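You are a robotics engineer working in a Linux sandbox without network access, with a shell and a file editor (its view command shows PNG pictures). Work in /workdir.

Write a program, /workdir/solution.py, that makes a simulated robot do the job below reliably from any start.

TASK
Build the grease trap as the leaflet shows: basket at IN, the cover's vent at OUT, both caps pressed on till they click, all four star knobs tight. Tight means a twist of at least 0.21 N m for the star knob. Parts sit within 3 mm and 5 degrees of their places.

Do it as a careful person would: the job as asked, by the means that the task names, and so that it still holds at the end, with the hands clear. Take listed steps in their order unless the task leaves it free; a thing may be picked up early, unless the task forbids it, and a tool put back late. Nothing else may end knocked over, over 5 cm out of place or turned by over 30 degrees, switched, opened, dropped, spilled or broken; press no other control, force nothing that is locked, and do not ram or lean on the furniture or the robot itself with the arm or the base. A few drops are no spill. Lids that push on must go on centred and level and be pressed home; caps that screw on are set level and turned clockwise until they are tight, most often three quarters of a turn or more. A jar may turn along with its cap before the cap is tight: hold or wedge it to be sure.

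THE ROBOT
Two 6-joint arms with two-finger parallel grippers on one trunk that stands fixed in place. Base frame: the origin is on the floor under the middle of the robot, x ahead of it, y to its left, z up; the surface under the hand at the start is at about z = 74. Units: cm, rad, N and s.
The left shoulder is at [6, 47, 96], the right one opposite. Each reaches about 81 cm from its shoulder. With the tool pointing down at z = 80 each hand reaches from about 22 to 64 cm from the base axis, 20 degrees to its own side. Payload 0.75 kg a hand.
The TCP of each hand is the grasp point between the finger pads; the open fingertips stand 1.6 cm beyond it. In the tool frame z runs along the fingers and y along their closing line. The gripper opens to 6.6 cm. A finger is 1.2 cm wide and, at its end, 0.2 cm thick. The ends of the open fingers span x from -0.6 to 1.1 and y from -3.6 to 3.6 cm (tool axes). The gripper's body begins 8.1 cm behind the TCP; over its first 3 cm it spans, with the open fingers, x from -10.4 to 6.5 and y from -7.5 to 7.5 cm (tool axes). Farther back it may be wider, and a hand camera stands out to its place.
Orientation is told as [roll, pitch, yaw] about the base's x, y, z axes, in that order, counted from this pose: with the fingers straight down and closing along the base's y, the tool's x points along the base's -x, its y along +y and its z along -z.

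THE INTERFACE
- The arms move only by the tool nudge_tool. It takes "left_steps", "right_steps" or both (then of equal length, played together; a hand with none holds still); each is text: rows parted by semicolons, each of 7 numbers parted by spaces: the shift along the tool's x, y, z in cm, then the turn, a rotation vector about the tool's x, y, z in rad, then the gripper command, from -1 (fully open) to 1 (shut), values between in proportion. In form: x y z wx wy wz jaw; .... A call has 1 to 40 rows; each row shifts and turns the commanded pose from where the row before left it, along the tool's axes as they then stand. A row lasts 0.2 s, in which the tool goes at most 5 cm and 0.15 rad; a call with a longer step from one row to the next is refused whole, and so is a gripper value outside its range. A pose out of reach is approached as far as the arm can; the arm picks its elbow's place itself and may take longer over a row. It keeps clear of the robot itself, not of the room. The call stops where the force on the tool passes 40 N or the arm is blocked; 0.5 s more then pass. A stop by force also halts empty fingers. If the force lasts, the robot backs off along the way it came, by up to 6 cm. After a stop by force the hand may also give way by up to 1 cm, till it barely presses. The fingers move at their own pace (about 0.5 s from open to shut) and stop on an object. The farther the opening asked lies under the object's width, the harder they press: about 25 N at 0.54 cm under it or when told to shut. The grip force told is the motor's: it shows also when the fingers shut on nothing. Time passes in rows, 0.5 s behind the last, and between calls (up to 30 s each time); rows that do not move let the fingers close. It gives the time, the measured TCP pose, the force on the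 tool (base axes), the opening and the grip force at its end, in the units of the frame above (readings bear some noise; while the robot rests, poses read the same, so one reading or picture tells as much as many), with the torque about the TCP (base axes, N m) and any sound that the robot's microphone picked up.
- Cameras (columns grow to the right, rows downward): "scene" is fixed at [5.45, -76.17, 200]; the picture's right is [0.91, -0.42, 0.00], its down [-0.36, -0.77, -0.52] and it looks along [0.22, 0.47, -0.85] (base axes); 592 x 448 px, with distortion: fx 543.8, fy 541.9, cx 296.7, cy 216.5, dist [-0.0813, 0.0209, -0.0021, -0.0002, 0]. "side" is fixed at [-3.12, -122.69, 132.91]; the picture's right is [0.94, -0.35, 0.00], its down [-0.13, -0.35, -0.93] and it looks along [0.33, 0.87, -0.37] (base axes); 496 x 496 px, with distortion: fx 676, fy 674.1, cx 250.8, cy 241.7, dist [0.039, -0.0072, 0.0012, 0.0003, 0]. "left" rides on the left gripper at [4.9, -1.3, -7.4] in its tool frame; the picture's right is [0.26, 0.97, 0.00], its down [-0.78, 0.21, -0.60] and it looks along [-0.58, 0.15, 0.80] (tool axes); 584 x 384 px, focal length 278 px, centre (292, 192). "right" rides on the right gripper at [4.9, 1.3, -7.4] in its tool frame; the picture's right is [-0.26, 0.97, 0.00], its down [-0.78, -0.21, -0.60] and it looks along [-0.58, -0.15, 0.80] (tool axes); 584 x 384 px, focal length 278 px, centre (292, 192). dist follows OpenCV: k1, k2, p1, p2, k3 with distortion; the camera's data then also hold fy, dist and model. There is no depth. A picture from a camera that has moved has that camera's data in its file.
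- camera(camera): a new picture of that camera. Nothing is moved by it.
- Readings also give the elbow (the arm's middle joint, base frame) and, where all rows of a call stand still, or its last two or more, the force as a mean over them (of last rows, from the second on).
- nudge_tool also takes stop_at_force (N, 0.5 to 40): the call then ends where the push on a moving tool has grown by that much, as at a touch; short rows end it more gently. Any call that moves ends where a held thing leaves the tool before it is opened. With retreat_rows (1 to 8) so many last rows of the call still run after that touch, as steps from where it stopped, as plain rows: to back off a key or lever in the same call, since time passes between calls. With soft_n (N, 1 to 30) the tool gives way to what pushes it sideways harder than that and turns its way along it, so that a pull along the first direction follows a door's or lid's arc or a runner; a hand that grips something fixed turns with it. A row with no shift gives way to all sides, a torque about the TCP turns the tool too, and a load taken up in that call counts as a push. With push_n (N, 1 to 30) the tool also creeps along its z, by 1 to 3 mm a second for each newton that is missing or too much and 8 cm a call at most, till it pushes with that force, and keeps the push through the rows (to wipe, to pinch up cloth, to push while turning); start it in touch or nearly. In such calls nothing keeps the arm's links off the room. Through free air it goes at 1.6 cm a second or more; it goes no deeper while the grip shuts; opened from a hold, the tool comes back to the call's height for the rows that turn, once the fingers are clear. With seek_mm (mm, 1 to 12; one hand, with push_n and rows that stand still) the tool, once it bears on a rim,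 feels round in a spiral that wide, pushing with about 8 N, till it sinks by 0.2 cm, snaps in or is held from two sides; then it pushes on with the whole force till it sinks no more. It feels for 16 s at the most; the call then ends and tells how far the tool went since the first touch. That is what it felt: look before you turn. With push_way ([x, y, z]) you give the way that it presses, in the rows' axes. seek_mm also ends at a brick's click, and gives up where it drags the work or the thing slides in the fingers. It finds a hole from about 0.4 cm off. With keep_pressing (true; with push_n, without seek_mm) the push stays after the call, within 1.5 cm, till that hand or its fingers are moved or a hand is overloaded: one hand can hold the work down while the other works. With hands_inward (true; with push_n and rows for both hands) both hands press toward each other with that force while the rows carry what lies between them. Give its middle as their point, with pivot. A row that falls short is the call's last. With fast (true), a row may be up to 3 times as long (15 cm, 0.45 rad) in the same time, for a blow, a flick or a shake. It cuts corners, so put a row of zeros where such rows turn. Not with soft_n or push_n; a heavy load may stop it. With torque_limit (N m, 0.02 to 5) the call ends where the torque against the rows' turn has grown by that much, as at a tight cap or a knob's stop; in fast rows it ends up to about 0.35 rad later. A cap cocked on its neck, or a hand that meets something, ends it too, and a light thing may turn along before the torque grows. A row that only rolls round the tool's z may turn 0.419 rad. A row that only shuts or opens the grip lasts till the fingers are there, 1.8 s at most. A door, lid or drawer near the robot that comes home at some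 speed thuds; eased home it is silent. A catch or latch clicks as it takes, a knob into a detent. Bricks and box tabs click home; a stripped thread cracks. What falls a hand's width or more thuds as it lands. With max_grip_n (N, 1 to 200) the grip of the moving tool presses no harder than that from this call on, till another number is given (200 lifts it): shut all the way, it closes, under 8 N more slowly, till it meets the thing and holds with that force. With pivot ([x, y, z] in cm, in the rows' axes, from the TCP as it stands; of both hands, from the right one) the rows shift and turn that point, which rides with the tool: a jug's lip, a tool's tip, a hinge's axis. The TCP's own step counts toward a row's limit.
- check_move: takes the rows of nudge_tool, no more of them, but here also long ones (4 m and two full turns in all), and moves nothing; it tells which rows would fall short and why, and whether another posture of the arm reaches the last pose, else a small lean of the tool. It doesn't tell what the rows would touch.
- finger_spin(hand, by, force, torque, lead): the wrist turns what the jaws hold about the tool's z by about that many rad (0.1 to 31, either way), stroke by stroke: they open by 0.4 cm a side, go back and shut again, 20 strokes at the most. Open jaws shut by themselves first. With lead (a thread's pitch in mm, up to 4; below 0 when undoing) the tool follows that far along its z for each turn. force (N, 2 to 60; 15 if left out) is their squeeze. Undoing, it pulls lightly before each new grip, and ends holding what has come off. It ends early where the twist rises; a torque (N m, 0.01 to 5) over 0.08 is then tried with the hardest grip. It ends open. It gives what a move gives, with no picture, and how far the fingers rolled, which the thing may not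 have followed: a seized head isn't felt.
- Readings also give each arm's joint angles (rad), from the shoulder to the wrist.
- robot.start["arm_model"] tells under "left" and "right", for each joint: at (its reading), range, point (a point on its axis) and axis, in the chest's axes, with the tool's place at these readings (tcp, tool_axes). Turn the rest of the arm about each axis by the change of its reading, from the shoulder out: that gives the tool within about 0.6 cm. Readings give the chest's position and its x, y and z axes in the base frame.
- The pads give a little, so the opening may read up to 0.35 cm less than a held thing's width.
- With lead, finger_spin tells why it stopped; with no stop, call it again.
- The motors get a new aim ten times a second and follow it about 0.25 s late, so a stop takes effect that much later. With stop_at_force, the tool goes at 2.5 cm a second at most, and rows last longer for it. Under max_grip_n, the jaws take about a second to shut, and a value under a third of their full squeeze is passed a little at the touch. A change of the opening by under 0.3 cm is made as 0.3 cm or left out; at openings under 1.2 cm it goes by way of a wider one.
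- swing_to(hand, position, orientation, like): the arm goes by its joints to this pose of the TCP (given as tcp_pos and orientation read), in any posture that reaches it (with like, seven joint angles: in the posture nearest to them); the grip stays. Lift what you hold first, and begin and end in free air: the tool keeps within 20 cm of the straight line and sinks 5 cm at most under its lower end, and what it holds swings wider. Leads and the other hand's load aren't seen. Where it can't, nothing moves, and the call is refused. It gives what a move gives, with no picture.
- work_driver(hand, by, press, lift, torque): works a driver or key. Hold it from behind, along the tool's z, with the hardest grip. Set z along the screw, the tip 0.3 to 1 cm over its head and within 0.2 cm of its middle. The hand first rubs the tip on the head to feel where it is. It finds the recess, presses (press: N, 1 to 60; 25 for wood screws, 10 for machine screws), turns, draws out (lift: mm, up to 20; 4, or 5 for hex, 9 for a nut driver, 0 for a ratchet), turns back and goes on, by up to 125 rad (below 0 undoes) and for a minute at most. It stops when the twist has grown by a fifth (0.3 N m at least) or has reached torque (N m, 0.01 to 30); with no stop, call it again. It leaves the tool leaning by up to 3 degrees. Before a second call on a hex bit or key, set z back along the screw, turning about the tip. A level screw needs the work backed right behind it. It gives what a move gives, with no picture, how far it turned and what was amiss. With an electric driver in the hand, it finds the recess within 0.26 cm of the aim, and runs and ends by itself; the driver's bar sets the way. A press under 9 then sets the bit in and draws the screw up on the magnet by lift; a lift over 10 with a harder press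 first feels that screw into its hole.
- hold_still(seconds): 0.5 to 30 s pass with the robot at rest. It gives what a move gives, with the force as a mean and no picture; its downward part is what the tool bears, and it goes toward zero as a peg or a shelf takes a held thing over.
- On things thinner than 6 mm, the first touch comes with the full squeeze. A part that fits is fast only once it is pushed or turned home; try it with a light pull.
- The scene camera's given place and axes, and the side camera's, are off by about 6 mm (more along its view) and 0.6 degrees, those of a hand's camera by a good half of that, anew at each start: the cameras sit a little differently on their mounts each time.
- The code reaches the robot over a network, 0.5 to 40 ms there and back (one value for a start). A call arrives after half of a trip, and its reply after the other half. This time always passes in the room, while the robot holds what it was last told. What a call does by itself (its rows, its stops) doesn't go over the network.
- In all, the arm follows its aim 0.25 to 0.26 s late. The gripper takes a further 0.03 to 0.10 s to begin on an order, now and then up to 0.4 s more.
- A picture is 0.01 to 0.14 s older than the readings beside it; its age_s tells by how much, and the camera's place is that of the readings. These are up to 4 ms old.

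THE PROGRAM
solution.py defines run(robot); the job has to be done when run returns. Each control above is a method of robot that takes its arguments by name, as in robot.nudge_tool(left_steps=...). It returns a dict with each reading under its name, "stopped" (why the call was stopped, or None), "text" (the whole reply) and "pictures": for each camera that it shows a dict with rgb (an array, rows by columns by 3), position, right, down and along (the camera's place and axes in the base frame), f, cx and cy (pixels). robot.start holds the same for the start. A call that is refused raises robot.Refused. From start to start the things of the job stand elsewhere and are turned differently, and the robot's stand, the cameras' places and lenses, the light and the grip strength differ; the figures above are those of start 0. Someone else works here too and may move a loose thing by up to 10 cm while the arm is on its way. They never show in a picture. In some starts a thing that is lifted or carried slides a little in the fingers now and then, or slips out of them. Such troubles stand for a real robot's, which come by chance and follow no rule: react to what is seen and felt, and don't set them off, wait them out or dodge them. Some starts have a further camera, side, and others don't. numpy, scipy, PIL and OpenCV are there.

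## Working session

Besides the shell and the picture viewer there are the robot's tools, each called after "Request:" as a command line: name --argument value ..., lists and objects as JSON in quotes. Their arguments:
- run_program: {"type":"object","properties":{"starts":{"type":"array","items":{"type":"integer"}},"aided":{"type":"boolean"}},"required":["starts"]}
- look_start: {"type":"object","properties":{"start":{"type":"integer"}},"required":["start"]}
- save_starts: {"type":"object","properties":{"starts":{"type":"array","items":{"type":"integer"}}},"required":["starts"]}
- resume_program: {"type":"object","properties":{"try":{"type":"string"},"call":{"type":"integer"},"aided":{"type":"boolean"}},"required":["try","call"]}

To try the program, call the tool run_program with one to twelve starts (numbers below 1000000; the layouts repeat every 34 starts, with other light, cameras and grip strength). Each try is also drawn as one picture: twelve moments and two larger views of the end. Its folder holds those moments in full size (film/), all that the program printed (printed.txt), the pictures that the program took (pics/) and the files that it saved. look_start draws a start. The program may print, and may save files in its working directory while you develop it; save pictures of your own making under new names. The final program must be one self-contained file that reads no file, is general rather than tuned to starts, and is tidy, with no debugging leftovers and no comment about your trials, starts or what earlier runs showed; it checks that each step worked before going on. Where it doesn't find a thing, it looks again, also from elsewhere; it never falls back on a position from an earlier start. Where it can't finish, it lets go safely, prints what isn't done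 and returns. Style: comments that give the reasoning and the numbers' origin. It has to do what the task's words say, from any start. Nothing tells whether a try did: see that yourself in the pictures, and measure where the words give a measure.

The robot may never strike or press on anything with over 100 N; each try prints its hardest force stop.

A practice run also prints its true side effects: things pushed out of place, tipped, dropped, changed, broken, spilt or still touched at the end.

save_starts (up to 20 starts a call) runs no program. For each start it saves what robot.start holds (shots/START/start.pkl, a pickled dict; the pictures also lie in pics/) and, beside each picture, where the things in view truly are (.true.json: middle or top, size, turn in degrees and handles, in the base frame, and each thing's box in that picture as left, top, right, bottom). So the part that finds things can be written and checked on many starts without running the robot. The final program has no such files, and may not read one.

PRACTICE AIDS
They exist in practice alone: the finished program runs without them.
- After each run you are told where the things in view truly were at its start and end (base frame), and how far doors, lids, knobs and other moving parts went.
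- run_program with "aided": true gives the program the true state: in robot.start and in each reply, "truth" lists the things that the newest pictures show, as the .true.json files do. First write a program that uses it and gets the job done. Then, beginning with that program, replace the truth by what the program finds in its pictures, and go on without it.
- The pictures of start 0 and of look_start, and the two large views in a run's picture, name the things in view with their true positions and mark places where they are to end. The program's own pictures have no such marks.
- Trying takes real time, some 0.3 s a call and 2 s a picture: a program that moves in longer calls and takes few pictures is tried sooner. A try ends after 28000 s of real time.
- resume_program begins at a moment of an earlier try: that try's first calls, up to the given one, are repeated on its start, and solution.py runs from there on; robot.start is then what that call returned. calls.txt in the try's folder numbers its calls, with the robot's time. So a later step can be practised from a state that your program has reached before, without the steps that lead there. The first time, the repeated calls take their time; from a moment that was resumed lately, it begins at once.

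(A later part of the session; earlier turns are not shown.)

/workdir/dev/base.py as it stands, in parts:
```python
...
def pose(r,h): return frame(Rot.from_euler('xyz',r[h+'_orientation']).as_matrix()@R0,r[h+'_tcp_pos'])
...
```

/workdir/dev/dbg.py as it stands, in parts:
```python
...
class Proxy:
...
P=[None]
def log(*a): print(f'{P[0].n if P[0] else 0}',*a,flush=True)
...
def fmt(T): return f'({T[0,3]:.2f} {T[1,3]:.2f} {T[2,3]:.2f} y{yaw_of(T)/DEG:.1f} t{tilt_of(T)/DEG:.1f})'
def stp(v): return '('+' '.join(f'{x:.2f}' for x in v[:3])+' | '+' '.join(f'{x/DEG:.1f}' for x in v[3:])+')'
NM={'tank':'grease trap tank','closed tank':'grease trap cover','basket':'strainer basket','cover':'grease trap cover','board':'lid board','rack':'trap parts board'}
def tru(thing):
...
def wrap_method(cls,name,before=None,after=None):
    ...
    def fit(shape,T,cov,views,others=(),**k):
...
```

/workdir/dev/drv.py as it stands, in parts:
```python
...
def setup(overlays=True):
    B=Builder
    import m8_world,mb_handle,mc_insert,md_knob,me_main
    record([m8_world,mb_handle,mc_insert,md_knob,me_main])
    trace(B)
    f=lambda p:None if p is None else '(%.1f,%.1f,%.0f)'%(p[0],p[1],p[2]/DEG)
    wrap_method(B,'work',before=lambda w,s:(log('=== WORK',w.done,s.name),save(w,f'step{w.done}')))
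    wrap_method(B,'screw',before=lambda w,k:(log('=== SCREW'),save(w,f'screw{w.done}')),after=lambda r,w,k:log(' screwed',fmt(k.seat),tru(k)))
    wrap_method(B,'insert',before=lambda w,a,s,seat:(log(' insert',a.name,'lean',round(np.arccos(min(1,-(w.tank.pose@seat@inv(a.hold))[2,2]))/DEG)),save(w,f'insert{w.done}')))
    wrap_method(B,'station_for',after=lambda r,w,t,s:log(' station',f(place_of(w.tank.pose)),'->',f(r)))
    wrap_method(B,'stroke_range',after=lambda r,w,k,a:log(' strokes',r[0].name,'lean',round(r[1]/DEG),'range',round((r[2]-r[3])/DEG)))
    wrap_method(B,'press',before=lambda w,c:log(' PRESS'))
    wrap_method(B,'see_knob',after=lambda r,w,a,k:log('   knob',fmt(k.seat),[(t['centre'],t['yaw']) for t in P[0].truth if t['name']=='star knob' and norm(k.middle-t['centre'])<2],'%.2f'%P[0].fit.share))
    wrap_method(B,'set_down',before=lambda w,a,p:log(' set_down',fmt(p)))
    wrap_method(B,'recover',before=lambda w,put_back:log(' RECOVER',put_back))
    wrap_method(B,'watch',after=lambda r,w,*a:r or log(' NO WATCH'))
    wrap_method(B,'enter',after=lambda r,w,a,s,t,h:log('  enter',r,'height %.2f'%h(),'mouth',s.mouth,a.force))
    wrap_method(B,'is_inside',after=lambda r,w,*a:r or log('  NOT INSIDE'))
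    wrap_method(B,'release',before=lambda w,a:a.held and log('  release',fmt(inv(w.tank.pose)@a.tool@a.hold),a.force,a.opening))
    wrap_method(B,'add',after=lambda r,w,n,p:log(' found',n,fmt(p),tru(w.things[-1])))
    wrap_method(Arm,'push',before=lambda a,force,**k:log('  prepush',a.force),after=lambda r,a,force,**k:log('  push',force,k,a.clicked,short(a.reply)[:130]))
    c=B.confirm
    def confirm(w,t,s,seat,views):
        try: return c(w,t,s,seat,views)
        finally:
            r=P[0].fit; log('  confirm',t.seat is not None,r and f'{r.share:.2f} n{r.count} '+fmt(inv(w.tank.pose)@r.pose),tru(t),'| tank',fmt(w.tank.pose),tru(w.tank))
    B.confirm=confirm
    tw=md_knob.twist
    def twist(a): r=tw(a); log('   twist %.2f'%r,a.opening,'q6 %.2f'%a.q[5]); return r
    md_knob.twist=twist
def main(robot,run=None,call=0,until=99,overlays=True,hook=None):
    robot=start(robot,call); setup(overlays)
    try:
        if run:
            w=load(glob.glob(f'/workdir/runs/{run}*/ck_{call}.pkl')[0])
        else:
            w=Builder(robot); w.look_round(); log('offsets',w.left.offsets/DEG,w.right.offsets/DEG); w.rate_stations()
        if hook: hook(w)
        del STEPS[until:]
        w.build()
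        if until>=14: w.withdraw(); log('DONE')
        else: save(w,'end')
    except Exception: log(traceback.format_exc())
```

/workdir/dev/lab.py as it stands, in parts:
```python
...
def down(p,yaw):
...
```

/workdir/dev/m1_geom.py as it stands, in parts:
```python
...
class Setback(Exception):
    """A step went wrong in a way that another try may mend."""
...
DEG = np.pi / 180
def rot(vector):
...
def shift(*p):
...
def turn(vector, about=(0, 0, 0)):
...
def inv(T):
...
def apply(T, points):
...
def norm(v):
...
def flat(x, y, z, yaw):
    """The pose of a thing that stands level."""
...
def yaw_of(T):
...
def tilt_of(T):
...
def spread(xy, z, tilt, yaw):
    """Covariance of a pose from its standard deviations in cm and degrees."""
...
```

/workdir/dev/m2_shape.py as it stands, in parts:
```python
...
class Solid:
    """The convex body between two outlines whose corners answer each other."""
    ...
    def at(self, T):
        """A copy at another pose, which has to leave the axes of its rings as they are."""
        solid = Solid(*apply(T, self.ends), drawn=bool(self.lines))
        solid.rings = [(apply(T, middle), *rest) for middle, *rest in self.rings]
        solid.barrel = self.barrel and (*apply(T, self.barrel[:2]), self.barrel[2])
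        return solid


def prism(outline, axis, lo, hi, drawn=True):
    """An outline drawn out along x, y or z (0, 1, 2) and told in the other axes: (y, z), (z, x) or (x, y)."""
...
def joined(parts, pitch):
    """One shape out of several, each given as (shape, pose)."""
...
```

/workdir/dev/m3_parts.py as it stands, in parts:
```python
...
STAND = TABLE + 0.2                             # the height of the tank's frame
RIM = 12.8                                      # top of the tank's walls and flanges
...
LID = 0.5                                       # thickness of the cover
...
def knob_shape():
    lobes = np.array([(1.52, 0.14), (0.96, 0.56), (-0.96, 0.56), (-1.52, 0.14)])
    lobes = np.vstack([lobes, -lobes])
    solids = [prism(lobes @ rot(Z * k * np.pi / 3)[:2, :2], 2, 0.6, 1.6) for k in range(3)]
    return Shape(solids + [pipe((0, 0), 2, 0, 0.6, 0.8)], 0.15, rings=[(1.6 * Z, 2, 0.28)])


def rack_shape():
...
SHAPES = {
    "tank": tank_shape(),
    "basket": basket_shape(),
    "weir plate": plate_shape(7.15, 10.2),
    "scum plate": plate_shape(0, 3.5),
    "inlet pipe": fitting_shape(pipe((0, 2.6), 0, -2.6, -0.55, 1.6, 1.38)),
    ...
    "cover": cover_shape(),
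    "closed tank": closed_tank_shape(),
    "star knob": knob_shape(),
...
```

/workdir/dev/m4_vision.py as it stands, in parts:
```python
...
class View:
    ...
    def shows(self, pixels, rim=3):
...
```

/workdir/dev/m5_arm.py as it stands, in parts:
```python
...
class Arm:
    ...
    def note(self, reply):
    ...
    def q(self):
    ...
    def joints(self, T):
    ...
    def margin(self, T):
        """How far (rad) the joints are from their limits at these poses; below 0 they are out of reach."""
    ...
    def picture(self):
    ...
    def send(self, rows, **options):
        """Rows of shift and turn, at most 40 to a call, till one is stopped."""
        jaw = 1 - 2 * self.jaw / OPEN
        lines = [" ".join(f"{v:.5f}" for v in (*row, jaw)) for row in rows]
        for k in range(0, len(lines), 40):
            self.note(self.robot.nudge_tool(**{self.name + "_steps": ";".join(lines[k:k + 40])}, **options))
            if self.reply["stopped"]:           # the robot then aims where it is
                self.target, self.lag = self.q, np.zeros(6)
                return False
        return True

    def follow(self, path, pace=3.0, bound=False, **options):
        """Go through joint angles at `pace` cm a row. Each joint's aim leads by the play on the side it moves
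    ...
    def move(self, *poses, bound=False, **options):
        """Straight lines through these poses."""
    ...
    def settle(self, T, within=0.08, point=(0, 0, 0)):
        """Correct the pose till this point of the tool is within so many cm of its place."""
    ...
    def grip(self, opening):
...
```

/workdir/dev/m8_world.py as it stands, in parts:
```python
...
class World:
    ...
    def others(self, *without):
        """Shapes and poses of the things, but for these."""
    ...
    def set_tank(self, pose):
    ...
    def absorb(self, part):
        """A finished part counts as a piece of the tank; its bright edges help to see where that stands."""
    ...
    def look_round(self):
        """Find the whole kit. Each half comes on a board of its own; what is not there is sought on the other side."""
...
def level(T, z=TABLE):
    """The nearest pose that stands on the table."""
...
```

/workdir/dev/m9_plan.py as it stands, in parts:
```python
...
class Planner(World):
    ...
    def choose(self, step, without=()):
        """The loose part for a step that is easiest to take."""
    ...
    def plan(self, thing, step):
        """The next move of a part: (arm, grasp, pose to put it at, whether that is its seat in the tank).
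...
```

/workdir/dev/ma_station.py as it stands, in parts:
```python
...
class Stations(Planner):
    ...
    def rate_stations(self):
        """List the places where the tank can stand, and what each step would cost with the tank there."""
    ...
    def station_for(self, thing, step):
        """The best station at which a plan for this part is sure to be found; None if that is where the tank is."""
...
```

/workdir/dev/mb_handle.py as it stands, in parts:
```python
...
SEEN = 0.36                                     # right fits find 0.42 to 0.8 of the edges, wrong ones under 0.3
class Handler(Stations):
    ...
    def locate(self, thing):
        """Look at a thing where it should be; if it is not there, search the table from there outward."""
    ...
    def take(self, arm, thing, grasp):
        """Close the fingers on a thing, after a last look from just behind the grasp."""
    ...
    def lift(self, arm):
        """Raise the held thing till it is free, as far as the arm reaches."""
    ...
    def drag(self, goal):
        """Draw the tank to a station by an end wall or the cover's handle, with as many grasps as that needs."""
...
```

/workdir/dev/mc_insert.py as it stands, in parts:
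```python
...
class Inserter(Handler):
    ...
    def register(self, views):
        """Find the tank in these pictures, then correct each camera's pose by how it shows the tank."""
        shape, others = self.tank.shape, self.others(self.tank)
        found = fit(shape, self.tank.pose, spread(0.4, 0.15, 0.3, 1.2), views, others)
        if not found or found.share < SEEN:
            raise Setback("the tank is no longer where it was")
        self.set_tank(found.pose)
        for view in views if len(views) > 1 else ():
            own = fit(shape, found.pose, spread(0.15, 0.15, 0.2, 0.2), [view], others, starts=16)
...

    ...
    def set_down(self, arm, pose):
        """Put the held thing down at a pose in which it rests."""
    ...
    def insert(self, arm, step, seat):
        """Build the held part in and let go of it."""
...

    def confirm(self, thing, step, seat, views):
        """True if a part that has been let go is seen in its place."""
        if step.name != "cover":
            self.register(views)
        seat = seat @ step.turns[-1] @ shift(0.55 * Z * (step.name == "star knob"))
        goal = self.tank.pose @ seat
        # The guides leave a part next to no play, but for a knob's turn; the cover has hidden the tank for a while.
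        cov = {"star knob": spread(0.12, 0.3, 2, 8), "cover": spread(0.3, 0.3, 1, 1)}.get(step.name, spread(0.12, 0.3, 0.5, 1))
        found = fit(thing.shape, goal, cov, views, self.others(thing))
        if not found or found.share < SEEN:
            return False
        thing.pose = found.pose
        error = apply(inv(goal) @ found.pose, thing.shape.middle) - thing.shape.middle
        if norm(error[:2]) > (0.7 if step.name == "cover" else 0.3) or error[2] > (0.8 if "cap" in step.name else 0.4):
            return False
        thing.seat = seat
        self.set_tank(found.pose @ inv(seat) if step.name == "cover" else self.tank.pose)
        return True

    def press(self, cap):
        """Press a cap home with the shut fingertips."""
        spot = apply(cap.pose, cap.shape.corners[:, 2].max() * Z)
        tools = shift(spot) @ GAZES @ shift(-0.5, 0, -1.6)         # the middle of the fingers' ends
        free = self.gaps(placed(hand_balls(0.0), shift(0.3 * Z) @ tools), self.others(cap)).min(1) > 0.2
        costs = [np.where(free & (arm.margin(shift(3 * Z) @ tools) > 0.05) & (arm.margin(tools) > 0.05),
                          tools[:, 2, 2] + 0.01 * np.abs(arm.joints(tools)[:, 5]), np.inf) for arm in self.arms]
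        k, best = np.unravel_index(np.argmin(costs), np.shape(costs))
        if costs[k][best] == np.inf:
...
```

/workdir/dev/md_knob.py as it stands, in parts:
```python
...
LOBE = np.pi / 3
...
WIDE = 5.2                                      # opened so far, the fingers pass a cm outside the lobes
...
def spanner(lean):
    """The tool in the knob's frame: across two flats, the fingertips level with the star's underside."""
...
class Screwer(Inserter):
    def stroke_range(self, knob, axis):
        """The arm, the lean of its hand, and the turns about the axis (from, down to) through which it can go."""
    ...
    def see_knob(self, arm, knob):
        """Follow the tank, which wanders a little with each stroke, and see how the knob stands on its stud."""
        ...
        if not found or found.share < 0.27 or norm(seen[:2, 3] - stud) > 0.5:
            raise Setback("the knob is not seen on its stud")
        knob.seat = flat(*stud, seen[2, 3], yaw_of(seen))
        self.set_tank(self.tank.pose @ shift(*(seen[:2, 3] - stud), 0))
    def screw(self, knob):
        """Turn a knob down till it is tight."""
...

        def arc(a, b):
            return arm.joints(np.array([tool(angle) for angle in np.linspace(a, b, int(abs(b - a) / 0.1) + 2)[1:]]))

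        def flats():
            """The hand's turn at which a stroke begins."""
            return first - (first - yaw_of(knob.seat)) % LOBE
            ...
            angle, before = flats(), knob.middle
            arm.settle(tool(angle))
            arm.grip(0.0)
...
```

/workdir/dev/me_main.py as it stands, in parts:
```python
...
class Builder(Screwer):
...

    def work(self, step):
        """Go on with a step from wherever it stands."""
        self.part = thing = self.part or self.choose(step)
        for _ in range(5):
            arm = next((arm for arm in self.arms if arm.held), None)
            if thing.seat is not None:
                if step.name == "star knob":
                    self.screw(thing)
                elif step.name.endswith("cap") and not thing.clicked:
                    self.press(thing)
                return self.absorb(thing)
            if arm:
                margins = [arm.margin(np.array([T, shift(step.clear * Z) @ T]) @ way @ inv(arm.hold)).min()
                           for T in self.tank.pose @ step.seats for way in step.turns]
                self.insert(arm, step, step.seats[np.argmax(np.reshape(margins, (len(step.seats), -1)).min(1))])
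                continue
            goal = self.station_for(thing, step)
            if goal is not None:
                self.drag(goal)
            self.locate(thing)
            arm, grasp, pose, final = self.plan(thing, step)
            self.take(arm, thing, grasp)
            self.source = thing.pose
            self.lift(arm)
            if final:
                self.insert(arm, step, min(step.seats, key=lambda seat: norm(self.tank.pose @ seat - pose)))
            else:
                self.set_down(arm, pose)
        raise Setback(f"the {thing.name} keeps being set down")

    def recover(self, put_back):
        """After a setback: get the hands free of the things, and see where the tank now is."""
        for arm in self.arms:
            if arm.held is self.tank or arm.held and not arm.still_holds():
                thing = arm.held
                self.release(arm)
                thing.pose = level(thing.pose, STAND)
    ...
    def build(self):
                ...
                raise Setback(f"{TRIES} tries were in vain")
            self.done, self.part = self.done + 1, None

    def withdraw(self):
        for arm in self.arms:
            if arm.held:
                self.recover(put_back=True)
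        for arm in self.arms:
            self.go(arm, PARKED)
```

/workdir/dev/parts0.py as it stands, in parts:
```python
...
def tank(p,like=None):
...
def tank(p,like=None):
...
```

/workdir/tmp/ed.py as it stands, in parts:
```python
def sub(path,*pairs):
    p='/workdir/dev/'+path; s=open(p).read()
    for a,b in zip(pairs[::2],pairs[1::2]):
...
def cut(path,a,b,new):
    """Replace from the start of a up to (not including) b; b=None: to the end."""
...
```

View /workdir/runs/027_start29/film.png

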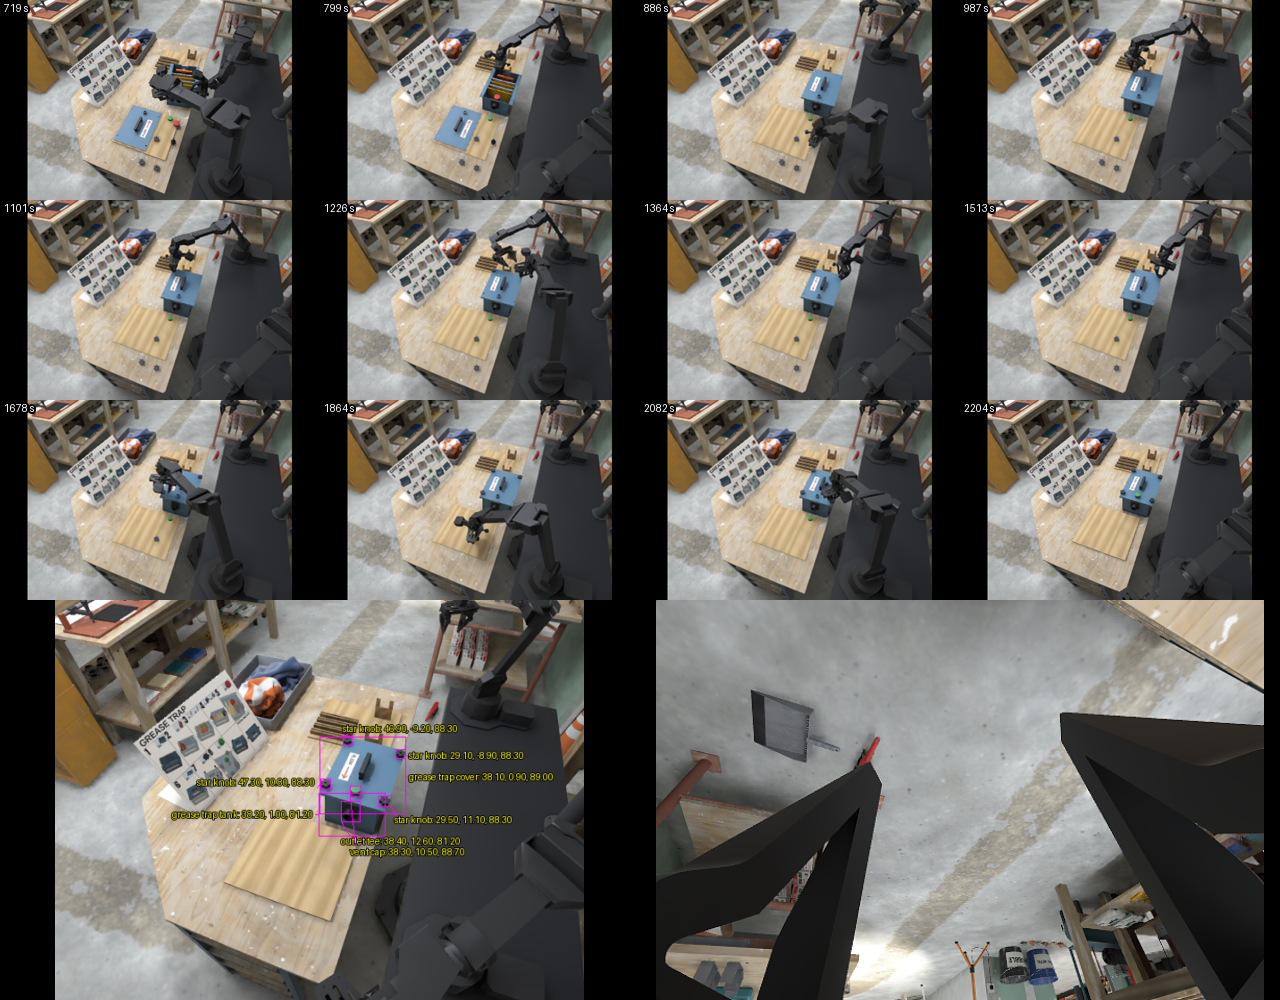

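```bash
cd /workdir; export OMP_NUM_THREADS=1 OPENBLAS_NUM_THREADS=1; python dev/rp.py 027 2 3 602:150,50,450,300 642:150,50,450,300 757:150,50,450,300
```

```text
602 0 register tank15 2 ('(37.69 1.02 74.29 y90.1 t0.3)', np.float64(0.48), 390)
602 1 register tank15 1 ('(37.85 1.02 74.21 y90.3 t0.5)', np.float64(0.56), 87)
602 2 register tank15 1 ('(37.72 1.01 74.33 y90.1 t0.3)', np.float64(0.53), 303)
602 3 fit_held star knob 2 ('(28.53 -9.22 89.02 y-121.3 t2.7)', np.float64(0.29), 276)
602 4 fit_held star knob 2 ('(28.54 -9.22 89.02 y-121.1 t3.0)', np.float64(0.29), 277)
642 0 register tank15 2 ('(37.80 1.04 74.60 y90.3 t0.3)', np.float64(0.48), 344)
642 1 register tank15 1 ('(37.80 1.07 74.23 y90.4 t0.5)', np.float64(0.55), 93)
642 2 register tank15 1 ('(37.75 1.04 74.54 y90.2 t0.3)', np.float64(0.54), 265)
642 3 fit_held star knob 2 ('(29.17 -9.39 89.37 y-120.7 t2.1)', np.float64(0.32), 269)
642 4 fit_held star knob 2 ('(29.17 -9.40 89.37 y-120.7 t2.2)', np.float64(0.33), 264)
757 0 register tank16 2 ('(37.96 1.10 74.07 y90.3 t0.6)', np.float64(0.57), 259)
757 1 register tank16 1 ('(37.93 1.08 74.21 y90.4 t0.6)', np.float64(0.86), 38)
757 2 register tank16 1 ('(37.97 1.15 74.05 y90.4 t0.5)', np.float64(0.57), 221)
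757 3 fit_held star knob 2 ('(47.17 11.47 88.96 y90.6 t1.6)', np.float64(0.42), 249)
757 4 fit_held star knob 2 ('(47.17 11.47 88.95 y90.5 t1.8)', np.float64(0.42), 251)
```

View /workdir/tmp/a.png

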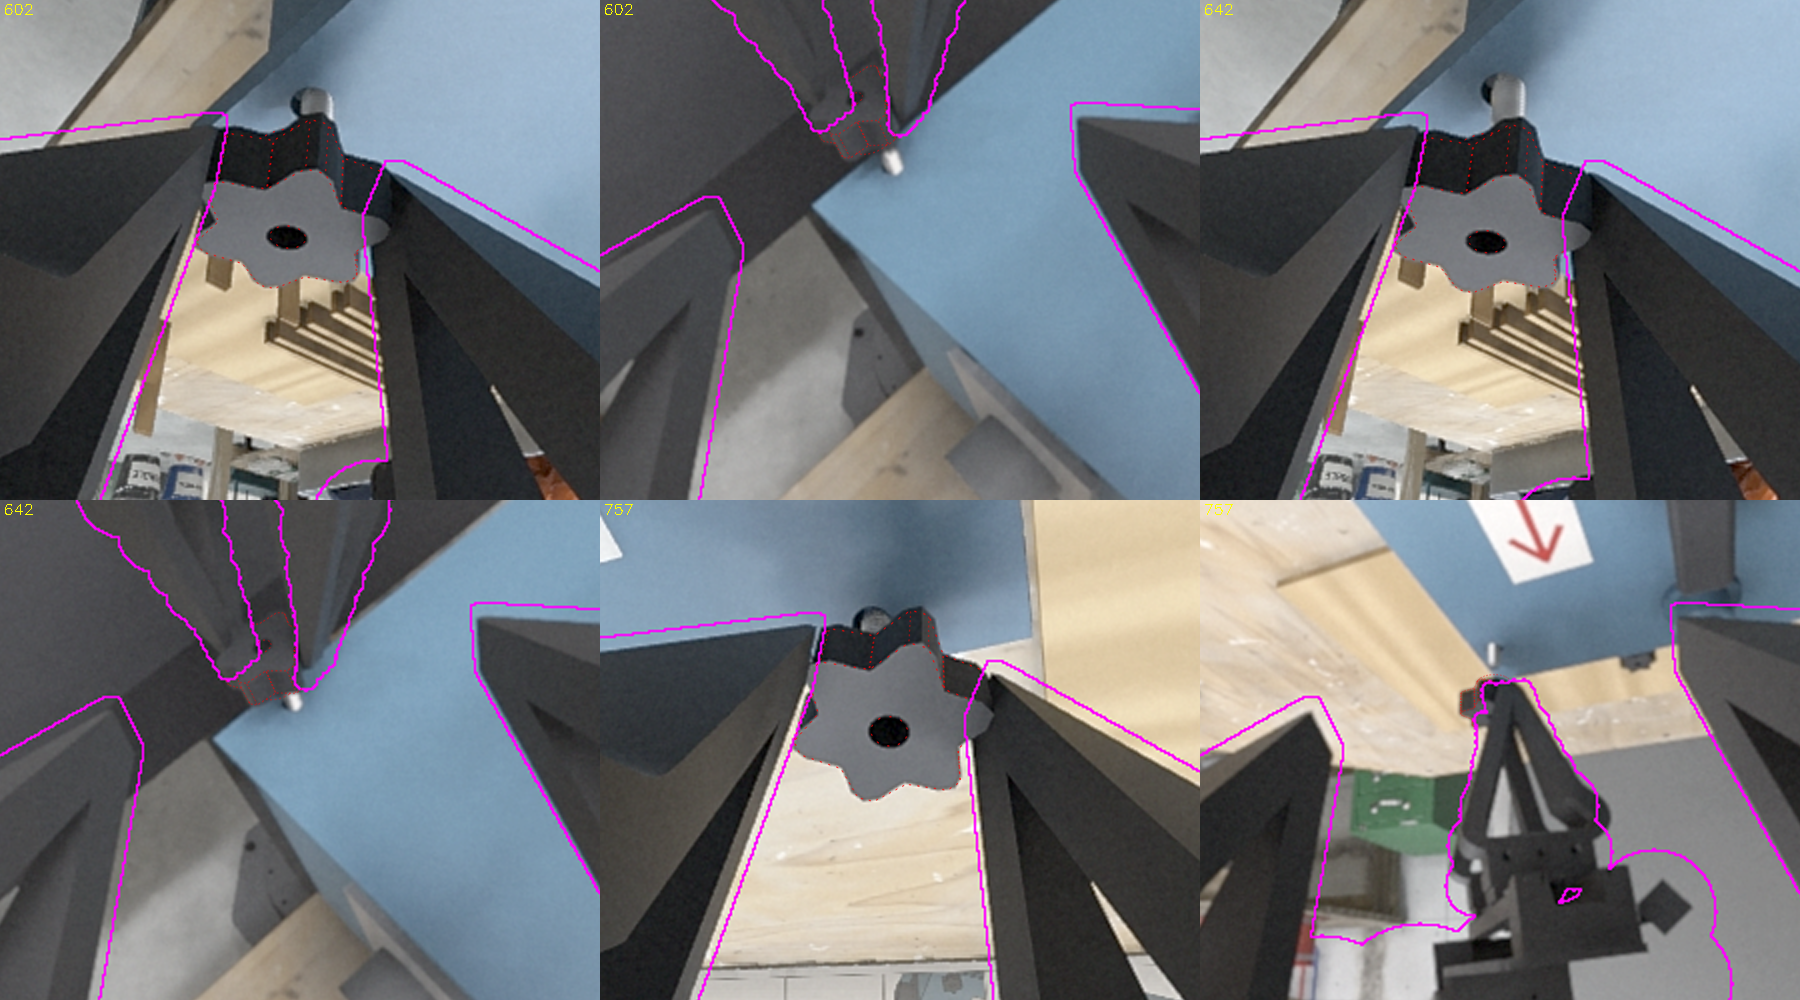

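```bash
cd /workdir; stat -c '%w %y %n' runs/027_start29/{first_call,out.txt,film.png} runs/026_start29/{first_call,out.txt} runs/024_start29/{ck_50.pkl,out.txt}; sed -n 514,533p runs/027_start29/calls.txt | tr '\n' ';'; nproc
```

```text
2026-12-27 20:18:19.376380380 +0000 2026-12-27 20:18:19.377093896 +0000 runs/027_start29/first_call
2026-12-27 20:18:19.376380380 +0000 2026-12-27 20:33:50.364419647 +0000 runs/027_start29/out.txt
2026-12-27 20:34:42.052421827 +0000 1970-01-01 00:00:00.000000000 +0000 runs/027_start29/film.png
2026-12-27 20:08:46.032356197 +0000 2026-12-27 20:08:46.035808321 +0000 runs/026_start29/first_call
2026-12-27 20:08:46.032356197 +0000 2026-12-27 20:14:12.584369970 +0000 runs/026_start29/out.txt
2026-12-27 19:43:40.920292714 +0000 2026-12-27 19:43:40.936292715 +0000 runs/024_start29/ck_50.pkl
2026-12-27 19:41:50.524288058 +0000 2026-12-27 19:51:00.076311237 +0000 runs/024_start29/out.txt
514 998.4 s nudge_tool;515 999.9 s nudge_tool;516 1000.9 s nudge_tool;517 1001.8 s nudge_tool;518 1002.9 s nudge_tool;519 1012.7 s nudge_tool;520 1013.8 s nudge_tool;521 1022.4 s nudge_tool;522 1022.4 s camera;523 1023.5 s nudge_tool;524 1024.4 s nudge_tool;525 1025.4 s nudge_tool;526 1026.3 s nudge_tool;527 1027.9 s nudge_tool;528 1036.5 s nudge_tool;529 1037.6 s nudge_tool;530 1046.2 s nudge_tool;531 1046.2 s camera;532 1048.0 s nudge_tool;533 1048.9 s nudge_tool;2
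```

```bash
cd /workdir; for d in runs/013*; do echo $d $(stat -c '%w' $d | cut -c12-19) $(find $d -maxdepth 1 -type f -newermt 2000-01-01 -printf '%TT\n' | sort | tail -1 | cut -c1-8); done; free -m | head -2
```

```text
runs/013_start0 18:22:17 18:23:14
runs/013_start11 18:22:18 18:23:15
runs/013_start12 18:22:35 18:23:29
runs/013_start14 18:22:38 18:23:42
runs/013_start21 18:22:16 18:23:15
runs/013_start27 18:22:18 18:23:10
runs/013_start31 18:22:37 18:23:29
runs/013_start8 18:22:36 18:23:31
               total        used        free      shared  buff/cache   available
Mem:            3984         339        2953          13         917        3645
```

```bash
cd /workdir; cat > solution.py <<'E'
import os
os.environ['OMP_NUM_THREADS']=os.environ['OPENBLAS_NUM_THREADS']='1'
import sys; sys.path.insert(0,'/workdir/dev')
from drv import *
def hook(w):
    knob=w.pieces.pop(2); w.things.append(knob); w.set_tank(w.tank.pose)
    w.tank.shape=w.tank.kind.shape=joined([(SHAPES['closed tank'],np.eye(4)),*((p.shape,p.seat) for p in w.pieces)],0.5)
    stud=knob.seat[:2,3]; arm=w.right
    w.go(w.left,PARKED)
    tool=lambda a:w.tank.pose@shift(*stud,RIM+LID+0.2)@turn(a*Z)@spanner(0)
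    _,lean,first,last=w.stroke_range(knob,w.tank.pose@shift(*stud,RIM+LID+0.2)); first-=1.5
    flats=lambda:first-(first-yaw_of(knob.seat))%LOBE
    arm.jaw=WIDE; w.go(arm,tool(flats())@shift(-3*Z)); w.see_knob(arm,knob)
    a=flats(); arm.move(tool(a+0.5)@shift(-3*Z),tool(a+0.5)); arm.move(tool(a),pace=1); log('free',-np.dot(arm.reply['right_torque'],arm.read[:3,2])); arm.settle(tool(a)); arm.grip(0.0)
    for k in range(1,26):
        arm.follow(arm.joints(np.array([tool(a-0.05*k)])),pace=1.0,bound=True); t=-np.dot(arm.reply['right_torque'],arm.read[:3,2]); arm.picture()
        kn=[x['yaw'] for x in P[0].truth if x['name']=='star knob' and norm(knob.middle-x['centre'])<2]; cv=[(x['yaw'],x['centre']) for x in P[0].truth if x['name']=='grease trap cover']
        log('T %.0f %.2f'%(0.05*k/DEG,t),'q6 %.0f'%(arm.q[5]/DEG),arm.opening,kn,cv)
    arm.grip(WIDE); arm.move(arm.tool@shift(-3*Z)); w.see_knob(arm,knob)
def run(robot):
    main(robot,'027_start29',973,until=13,hook=hook)
E
```

```text
(no output)
```

Request:
resume_program --try "027_start29" --call 973 --aided true

```text
start 29: the program ran to its end; ended at 2120 s after 3 calls; force stops 1, the hardest at 40 N; side effects: none; picture: runs/028_start29/film.png
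truly, at the start (base frame, cm): grease trap tank middle [43.8, -2.3, 81.2], turned 100.0 degrees; strainer basket middle [57.4, -48.1, 80.6], turned -120.0 degrees; weir plate middle [57.5, -23.4, 80.9], turned -90.0 degrees; scum plate middle [57.5, -30.6, 80.9], turned -90.0 degrees; weir plate middle [57.5, -27.0, 80.9], turned -90.0 degrees; scum plate middle [57.5, -34.2, 80.9], turned -90.0 degrees; inlet pipe middle [41.0, -25.9, 79.2], turned -90.0 degrees; outlet tee middle [33.3, -55.6, 76.3], turned -15.0 degrees; grease trap cover middle [55.5, 30.0, 76.8], turned -90.0 degrees; rodding cap middle [34.7, 21.5, 75.9], turned -4.0 degrees; star knob middle [45.3, 48.9, 74.8], turned -92.0 degrees; star knob middle [36.8, 49.1, 74.8], turned 45.0 degrees; star knob middle [42.5, 34.4, 75.6], turned 180.0 degrees; star knob middle [33.3, 32.8, 75.2], turned -116.0 degrees; vent cap middle [39.5, 19.0, 75.6], turned -180.0 degrees; lid board middle [50.0, 30.0, 74.4], turned -90.0 degrees
truly, at the end (base frame, cm): grease trap tank middle [39.3, -0.2, 81.2], turned 83.0 degrees; inlet pipe middle [37.8, -12.9, 83.6], turned -97.0 degrees; outlet tee middle [40.7, 11.5, 81.2], turned 83.0 degrees; grease trap cover middle [39.2, -0.3, 89.0], turned 83.0 degrees; star knob middle [29.3, -9.1, 88.3], turned 79.0 degrees; star knob middle [68.9, 15.9, 75.4], turned 8.0 degrees; star knob middle [42.5, 34.4, 75.6], turned 180.0 degrees; star knob middle [47.0, -11.2, 88.3], turned -17.0 degrees; vent cap middle [39.5, 19.0, 75.6], turned 180.0 degrees; trap parts board middle [50.0, -33.9, 79.1], turned -90.0 degrees; orange t-shirt middle [92.0, -31.3, 78.8], its own corners (two of the hem, then the upper outer ends) [[92.8, -40.7, 74.8], [90.0, -30.2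, 74.6], [104.9, -39.3, 75.6], [86.0, -38.2, 74.5]], the middle of its top edge [95.2, -20.2, 74.9], 12% lying open
```

```bash
cd /workdir; cut -c1-125 runs/028_start29/out.txt
```

```text
974  strokes right lean 0 range 325
976 Traceback (most recent call last):
  File "/workdir/dev/drv.py", line 44, in main
    if hook: hook(w)
             ~~~~^^^
  File "solution.py", line 13, in hook
    arm.jaw=WIDE; w.go(arm,tool(flats())@shift(-3*Z)); w.see_knob(arm,knob)
                                                       ~~~~~~~~~~^^^^^^^^^^
  File "/workdir/dev/dbg.py", line 63, in g
    r=f(self,*a,**k)
  File "/workdir/dev/md_knob.py", line 41, in see_knob
    self.register(views)
    ~~~~~~~~~~~~~^^^^^^^
  File "/workdir/dev/mc_insert.py", line 53, in register
    raise Setback("the tank is no longer where it was")
m1_geom.Setback: the tank is no longer where it was
```

```bash
cd /workdir; python - <<'E'
import sys; sys.path.insert(0,'/workdir/tmp')
from ed import *
sub('m3_parts.py','''    solids = [prism(lobes @ rot(Z * k * np.pi / 3)[:2, :2], 2, 0.6, 1.6) for k in range(3)]
''','''    solids = [prism(lobes @ rot(Z * k * np.pi / 3)[:2, :2], 2, 0.6, 1.6) for k in range(3)]
    for solid in solids:                        # the lobes are rounded: only their upper and lower edges show
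        del solid.lines[:len(lobes)]
''')
sub('m2_shape.py','''        solid = Solid(*apply(T, self.ends), drawn=bool(self.lines))
''','''        solid = Solid(*apply(T, self.ends))
        solid.lines = [apply(T, line) for line in self.lines]
''')
sub('m5_arm.py','''            self.note(self.robot.nudge_tool(**{self.name + "_steps": ";".join(lines[k:k + 40])}, **options))
''','''            try:
                self.note(self.robot.nudge_tool(**{self.name + "_steps": ";".join(lines[k:k + 40])}, **options))
            except self.robot.Refused as refusal:
                raise Setback(f"a move was refused: {refusal}") from None
''')
sub('mc_insert.py','found = fit(shape, self.tank.pose, spread(0.4, 0.15, 0.3, 1.2), views, others)','found = fit(shape, level(self.tank.pose, STAND), spread(0.4, 0.1, 0.3, 1.2), views, others)')
cut('mc_insert.py','    def confirm(','    def press(','''    def confirm(self, thing, step, seat, views):
        """True if a part that has been let go is seen in its place."""
        if step.name != "cover":
            self.register(views)
        goal = self.tank.pose @ seat @ step.turns[-1] @ shift(0.55 * Z * (step.name == "star knob"))
        # The guides leave a part next to no play, but for a knob's turn; the cover has hidden the tank for a while.
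        cov = {"star knob": spread(0.12, 0.3, 2, 8), "cover": spread(0.3, 0.3, 1, 1)}.get(step.name, spread(0.12, 0.3, 0.5, 1))
        found = fit(thing.shape, goal, cov, views, self.others(thing))
        if not found or found.share < SEEN:
            return False
        thing.pose = found.pose
        return self.is_seated(thing, step)

    def is_seated(self, thing, step):
        """Whether a part stands in its seat as it was last seen; if so, it goes with the tank from now on."""
        seen, middle = inv(self.tank.pose) @ thing.pose, thing.shape.middle
        seat = min(step.seats, key=lambda seat: norm(seat - seen))
        off = apply(seen, middle) - apply(seat, middle)
        # A cap has yet to be pressed and a knob to be turned down. Nothing can stand lower than its seat.
        high = step.mouth + 0.1 if step.mouth < 1.2 else 0.4
        if norm(off[:2]) > (0.7 if step.name == "cover" else 0.4) or off[2] > high or tilt_of(seen) > 8 * DEG:
            return False
        thing.seat = flat(*seat[:2, 3], seen[2, 3], yaw_of(seen)) if step.name == "star knob" else seat
        self.set_tank(thing.pose @ inv(seat) if step.name == "cover" else self.tank.pose)
        return True

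''')
sub('md_knob.py','''            raise Setback("the knob is not seen on its stud")
''','''            knob.seat = None
            raise Setback("the knob is not seen on its stud")
''','arm.settle(tool(angle))','arm.settle(tool(angle), 0.15)','''        def arc(a, b):
            return arm.joints(np.array([tool(angle) for angle in np.linspace(a, b, int(abs(b - a) / 0.1) + 2)[1:]]))
''','''        def arc(a, b):
            """Going clockwise the hand presses with a few newtons, which keeps the thread engaged."""
            return arm.joints(np.array([shift(-0.3 * Z * (b < a)) @ tool(angle)
                                        for angle in np.linspace(a, b, int(abs(b - a) / 0.1) + 2)[1:]]))
''')
cut('me_main.py','    def work(','    def recover(','''    def work(self, step):
        """Go on with a step from wherever it stands."""
        self.part = thing = self.part or self.choose(step)
        for _ in range(5):
            arm = next((arm for arm in self.arms if arm.held), None)
            if thing.seat is not None:
                if step.name == "star knob":
                    self.screw(thing)
                elif step.name.endswith("cap") and not thing.clicked:
                    self.press(thing)
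                return self.absorb(thing)
            if arm:
                margins = [arm.margin(np.array([T, shift(step.clear * Z) @ T]) @ way @ inv(arm.hold)).min()
                           for T in self.tank.pose @ step.seats for way in step.turns]
                self.insert(arm, step, step.seats[np.argmax(np.reshape(margins, (len(step.seats), -1)).min(1))])
                continue
            if self.source is not None:         # it has been in the hand, and may be anywhere
                self.locate(thing)
                if self.is_seated(thing, step):
                    continue
            goal = self.station_for(thing, step)
            if goal is not None:
                self.drag(goal)
            if goal is not None or self.source is None:
                self.locate(thing)
            arm, grasp, pose, final = self.plan(thing, step)
            self.take(arm, thing, grasp)
            self.source = thing.pose
            self.lift(arm)
            if final:
                self.insert(arm, step, min(step.seats, key=lambda seat: norm(self.tank.pose @ seat - pose)))
            else:
                self.set_down(arm, pose)
        raise Setback(f"the {thing.name} keeps being set down")

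''')
sub('me_main.py','self.done, self.part = self.done + 1, None','self.done, self.part, self.source = self.done + 1, None, None')
cut('me_main.py','    def withdraw(',None,'''    def withdraw(self):
        """Put back what is still in a hand, and take both hands clear."""
        for arm in self.arms:
            try:
                if arm.held:
                    self.recover(put_back=True)
                self.go(arm, PARKED)
            except Setback as setback:
                print(f"the {arm.name} arm stays where it is: {setback}")


def run(robot):
    builder = Builder(robot)
    try:
        builder.look_round()
        builder.rate_stations()
        builder.build()
        print("The grease trap is built.")
    except Setback as setback:
        print(f"Given up: {setback}. Not done: {', '.join(step.name for step in STEPS[builder.done:])}.")
    builder.withdraw()
''')
sub('drv.py',"    wrap_method(B,'enter',after=lambda r,w,a,s,t,h:log('  enter',r,'height %.2f'%h(),'mouth',s.mouth,a.force))",
"    wrap_method(B,'enter',before=lambda w,a,s,t,h:log('  before',fmt(inv(w.tank.pose@s.seat)@a.tool@a.hold)),after=lambda r,w,a,s,t,h:log('  enter',r,'height %.2f'%h(),fmt(inv(w.tank.pose@s.seat)@a.tool@a.hold),a.force))",
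",'%.2f'%P[0].fit.share))","))",
"def main(robot,run=None,call=0,until=99,overlays=True,hook=None):","def main(robot,run=None,call=0,until=99,overlays=True,hook=None,post=None):",
"        if until>=14: w.withdraw(); log('DONE')","        if until>=14: w.withdraw(); log('DONE',P[0].clock); post and post(w)")
open('/workdir/dev/drv.py','a').write('''def knobtest(w):
    knob=w.pieces.pop(2); w.things.append(knob); w.set_tank(w.tank.pose)
    w.tank.shape=w.tank.kind.shape=joined([(SHAPES['closed tank'],np.eye(4)),*((p.shape,p.seat) for p in w.pieces)],0.5)
    stud=knob.seat[:2,3]
    arm,lean,first,last=w.stroke_range(knob,w.tank.pose@shift(*stud,RIM+LID+0.2)); first-=min(1.0,max(0,first-last-2.5))
    tool=lambda a:w.tank.pose@shift(*stud,RIM+LID+0.2)@turn(a*Z)@spanner(lean)
    flats=lambda:first-(first-yaw_of(knob.seat))%LOBE
    tq=lambda:-np.dot(arm.reply[arm.name+'_torque'],arm.read[:3,2])
    arm.jaw=WIDE; w.go(arm,tool(flats())@shift(-3*Z)); w.see_knob(arm,knob)
    a=flats(); arm.move(tool(a+0.3)@shift(-3*Z),tool(a+0.3)); arm.move(tool(a),pace=1); log('free',tq()); arm.settle(tool(a)); arm.grip(0.0)
    for k in range(1,20):
        arm.follow(arm.joints(np.array([tool(a-0.05*k)])),pace=1.0,bound=True); t=tq(); arm.picture()
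        kn=[x['yaw'] for x in P[0].truth if x['name']=='star knob' and norm(knob.middle-x['centre'])<2]; cv=[x['yaw'] for x in P[0].truth if x['name']=='grease trap cover']
        log('T %.0f %.2f'%(0.05*k/DEG,t),'q6 %.0f'%(arm.q[5]/DEG),arm.opening,kn,cv)
    arm.grip(WIDE); arm.move(arm.tool@shift(-3*Z)); w.see_knob(arm,knob)
''')
open('/workdir/tmp/build.py','w').write('''import glob,re
out=[open('/workdir/dev/head.txt').read()]
for p in sorted(glob.glob('/workdir/dev/m[0-9a-z]_*.py')):
    s=re.sub(r'^from m\\w_\\w+ import \\*\\n','',open(p).read(),flags=re.M)
    out.append(s.strip('\\n')+'\\n\\n\\n')
open('/workdir/solution.py','w').write(''.join(out).rstrip('\\n')+'\\n')
''')
open('/workdir/dev/head.txt','w').write('''"""Build the grease trap as its leaflet shows.

The arms first calibrate themselves on the tank and find the kit by laying measured shapes on their cameras'
pictures. For each step of the leaflet the tank is drawn to where the arms reach it, one hand brings the part
while the other one's camera watches, and the result is checked by sight, sound or twist before going on.
"""
''')
E
python tmp/build.py; python -c "import solution"; wc -l solution.py; python tmp/mk.py "post=knobtest"; cd dev; python -c "import drv"; git add -A . ; git -c user.name=a -c user.email=a@b commit -qm "whole pipeline"; git log --oneline | head -3
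```

```text
2240 solution.pybash: git: command not found
bash: git: command not found
bash: git: command not found
```

Request:
run_program --starts '[0,1,12,16]' --aided true

```text
start 0: the program ran to its end; ended at 626 s after 328 calls; force stops 1, the hardest at 46 N; side effects: gt inlet is still touched; picture: runs/029_start0/film.png
truly, at the start (base frame, cm): grease trap tank middle [42.5, -2.2, 81.2], turned -126.0 degrees; strainer basket middle [53.1, -48.1, 80.6], turned -124.0 degrees; weir plate middle [52.5, -23.4, 80.9], turned -90.0 degrees; scum plate middle [52.5, -30.6, 80.9], turned -90.0 degrees; weir plate middle [52.5, -27.0, 80.9], turned -90.0 degrees; scum plate middle [52.5, -34.2, 80.9], turned -90.0 degrees; inlet pipe middle [36.0, -25.9, 79.2], turned -90.0 degrees; outlet tee middle [33.2, -47.0, 77.1], turned -124.0 degrees; grease trap cover middle [50.5, 30.0, 76.8], turned -90.0 degrees; rodding cap middle [32.8, 23.4, 75.9], turned -33.0 degrees; star knob middle [36.5, 44.9, 74.9], turned 75.0 degrees; star knob middle [28.2, 43.0, 75.1], turned 156.0 degrees; star knob middle [37.5, 34.4, 75.6], turned 180.0 degrees; star knob middle [31.3, 34.4, 75.6], turned 180.0 degrees; vent cap middle [32.1, 17.9, 75.6], turned 170.0 degrees; lid board middle [45.0, 30.0, 74.4], turned -90.0 degrees
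truly, at the end (base frame, cm): grease trap tank middle [33.1, -2.9, 81.2], turned 89.0 degrees; strainer basket middle [33.0, -11.3, 80.3], turned -92.0 degrees; weir plate middle [33.1, -6.9, 80.5], turned -91.0 degrees; scum plate middle [33.3, 1.9, 80.5], turned -91.0 degrees; weir plate middle [33.3, -1.1, 80.5], turned -91.0 degrees; scum plate middle [33.2, -4.1, 80.5], turned -91.0 degrees; inlet pipe middle [34.5, -26.0, 82.9], turned -90.0 degrees; outlet tee middle [33.2, -47.0, 77.1], turned -124.0 degrees; grease trap cover middle [50.5, 30.0, 76.8], turned -90.0 degrees; rodding cap middle [32.8, 23.4, 75.9], turned -33.0 degrees; star knob middle [36.5, 44.9, 74.9], turned 75.0 degrees; star knob middle [28.2, 43.0, 75.1], turned 156.0 degrees; star knob middle [37.5, 34.4, 75.6], turned 180.0 degrees; star knob middle [31.3, 34.4, 75.6], turned 180.0 degrees; vent cap middle [32.1, 17.9, 75.6], turned 170.0 degrees; trap parts board middle [44.9, -34.0, 79.1], turned -90.0 degrees

start 1: the program ran to its end; ended at 1824 s after 837 calls; force stops 0; side effects: none; picture: runs/029_start1/film.png
truly, at the start (base frame, cm): grease trap tank middle [49.9, -3.4, 81.2], turned -1.0 degrees; strainer basket middle [70.7, -50.3, 79.9], turned -91.0 degrees; weir plate middle [62.5, -23.4, 80.9], turned -90.0 degrees; scum plate middle [62.5, -30.6, 80.9], turned -90.0 degrees; weir plate middle [62.5, -27.0, 80.9], turned -90.0 degrees; scum plate middle [62.5, -34.2, 80.9], turned -90.0 degrees; inlet pipe middle [46.0, -25.9, 79.2], turned -90.0 degrees; outlet tee middle [58.5, -50.6, 76.8], turned 45.0 degrees; grease trap cover middle [67.8, 32.8, 76.8], turned -19.0 degrees; rodding cap middle [41.6, 26.3, 75.9], turned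 179.0 degrees; star knob middle [47.0, 41.7, 75.6], turned 179.0 degrees; star knob middle [41.0, 50.0, 74.8], turned -42.0 degrees; star knob middle [46.8, 35.1, 75.6], turned 179.0 degrees; star knob middle [40.6, 35.3, 75.6], turned 179.0 degrees; vent cap middle [43.9, 17.1, 75.6], turned -127.0 degrees
truly, at the end (base frame, cm): grease trap tank middle [40.2, 3.3, 81.2], turned -89.0 degrees; strainer basket middle [40.1, 11.7, 80.3], turned -89.0 degrees; weir plate middle [40.3, 1.4, 80.5], turned -89.0 degrees; scum plate middle [40.4, -1.5, 80.5], turned -89.0 degrees; weir plate middle [40.1, 7.3, 80.5], turned -89.0 degrees; scum plate middle [40.2, 4.4, 80.5], turned -89.0 degrees; inlet pipe middle [39.9, 16.1, 83.6], turned -89.0 degrees; outlet tee middle [40.4, -8.5, 81.2], turned -89.0 degrees; grease trap cover middle [40.2, 3.2, 89.0], turned -89.0 degrees; rodding cap middle [40.4, -6.4, 85.4], turned -105.0 degrees; star knob middle [31.1, 13.1, 88.3], turned 92.0 degrees; star knob middle [41.0, 50.0, 74.8], turned -42.0 degrees; star knob middle [46.8, 35.2, 75.6], turned 179.0 degrees; star knob middle [48.9, 13.4, 88.3], turned -178.0 degrees; vent cap middle [43.8, 18.1, 75.6], turned -128.0 degrees

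start 12: the program ran to its end; ended at 2155 s after 1076 calls; force stops 0; side effects: none; picture: runs/029_start12/film.png
truly, at the start (base frame, cm): grease trap tank middle [55.1, -7.7, 81.2], turned -92.0 degrees; strainer basket middle [62.5, -56.8, 80.3], turned -60.0 degrees; weir plate middle [62.5, -28.4, 80.9], turned -90.0 degrees; scum plate middle [62.5, -35.6, 80.9], turned -90.0 degrees; weir plate middle [62.5, -32.0, 80.9], turned -90.0 degrees; scum plate middle [62.5, -39.2, 80.9], turned -90.0 degrees; inlet pipe middle [46.0, -30.9, 79.2], turned -90.0 degrees; outlet tee middle [48.1, -49.7, 80.3], turned 126.0 degrees; grease trap cover middle [60.5, 25.0, 76.8], turned -90.0 degrees; rodding cap middle [43.0, 19.7, 75.9], turned 68.0 degrees; star knob middle [44.9, 37.1, 75.6], turned 174.0 degrees; star knob middle [46.4, 43.7, 74.8], turned 105.0 degrees; star knob middle [45.6, 31.9, 75.6], turned 174.0 degrees; star knob middle [41.3, 29.4, 75.6], turned 180.0 degrees; vent cap middle [39.7, 10.2, 75.2], turned 8.0 degrees; lid board middle [55.0, 25.0, 74.4], turned -90.0 degrees
truly, at the end (base frame, cm): grease trap tank middle [49.9, -8.8, 81.2], turned 111.0 degrees; strainer basket middle [52.9, -16.7, 80.3], turned 111.0 degrees; weir plate middle [49.2, -7.1, 80.5], turned 111.0 degrees; scum plate middle [48.3, -4.3, 80.5], turned 111.0 degrees; weir plate middle [51.2, -12.6, 80.5], turned 111.0 degrees; scum plate middle [50.2, -9.8, 80.5], turned 111.0 degrees; inlet pipe middle [54.4, -20.8, 83.6], turned 111.0 degrees; outlet tee middle [45.8, 2.1, 81.2], turned 111.0 degrees; grease trap cover middle [49.9, -8.7, 89.0], turned 110.0 degrees; rodding cap middle [46.5, 0.2, 85.4], turned 73.0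 degrees; star knob middle [45.1, -21.3, 88.3], turned -124.0 degrees; star knob middle [61.8, -15.0, 88.3], turned 140.0 degrees; star knob middle [54.7, 3.7, 88.3], turned -120.0 degrees; star knob middle [41.3, 29.4, 75.6], turned 180.0 degrees; vent cap middle [39.7, 10.2, 75.2], turned 8.0 degrees

start 16: the program ran to its end; ended at 1188 s after 599 calls; force stops 0; side effects: gt knob3 is still touched; picture: runs/029_start16/film.png
truly, at the start (base frame, cm): grease trap tank middle [44.8, 5.1, 81.2], turned -86.0 degrees; strainer basket middle [59.9, -35.8, 80.7], turned -142.0 degrees; weir plate middle [52.5, -13.4, 80.9], turned -90.0 degrees; scum plate middle [52.5, -20.6, 80.9], turned -90.0 degrees; weir plate middle [52.5, -17.0, 80.9], turned -90.0 degrees; scum plate middle [52.5, -24.2, 80.9], turned -90.0 degrees; inlet pipe middle [36.0, -15.9, 79.2], turned -90.0 degrees; outlet tee middle [28.8, -35.4, 76.8], turned 92.0 degrees; grease trap cover middle [50.5, 40.0, 76.8], turned -90.0 degrees; rodding cap middle [32.5, 35.5, 75.9], turned -180.0 degrees; star knob middle [36.3, 59.4, 74.8], turned -79.0 degrees; star knob middle [29.7, 58.6, 74.8], turned 66.0 degrees; star knob middle [36.6, 47.5, 75.6], turned 176.0 degrees; star knob middle [29.3, 44.1, 75.6], turned -38.0 degrees; vent cap middle [31.5, 28.4, 75.6], turned 179.0 degrees; lid board middle [45.0, 40.0, 74.4], turned -90.0 degrees
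truly, at the end (base frame, cm): grease trap tank middle [39.2, 2.9, 81.2], turned -6.0 degrees; strainer basket middle [30.7, 4.0, 80.3], turned -7.0 degrees; weir plate middle [41.1, 2.7, 80.5], turned -6.0 degrees; scum plate middle [44.0, 2.5, 80.5], turned -6.0 degrees; weir plate middle [35.2, 3.5, 80.5], turned -7.0 degrees; scum plate middle [38.1, 3.1, 80.5], turned -7.0 degrees; inlet pipe middle [26.4, 4.4, 83.6], turned -6.0 degrees; outlet tee middle [50.9, 1.5, 81.2], turned -6.0 degrees; grease trap cover middle [39.3, 2.8, 89.0], turned -6.0 degrees; rodding cap middle [48.8, 1.7, 85.4], turned -126.0 degrees; star knob middle [36.3, 59.4, 74.8], turned -79.0 degrees; star knob middle [29.7, 58.6, 74.8], turned 66.0 degrees; star knob middle [36.6, 47.5, 75.6], turned 176.0 degrees; star knob middle [29.5, 44.1, 78.5], turned -21.0 degrees; vent cap middle [31.5, 28.4, 75.6], turned 179.0 degrees; lid board middle [45.0, 40.0, 74.4], turned -90.0 degrees
```

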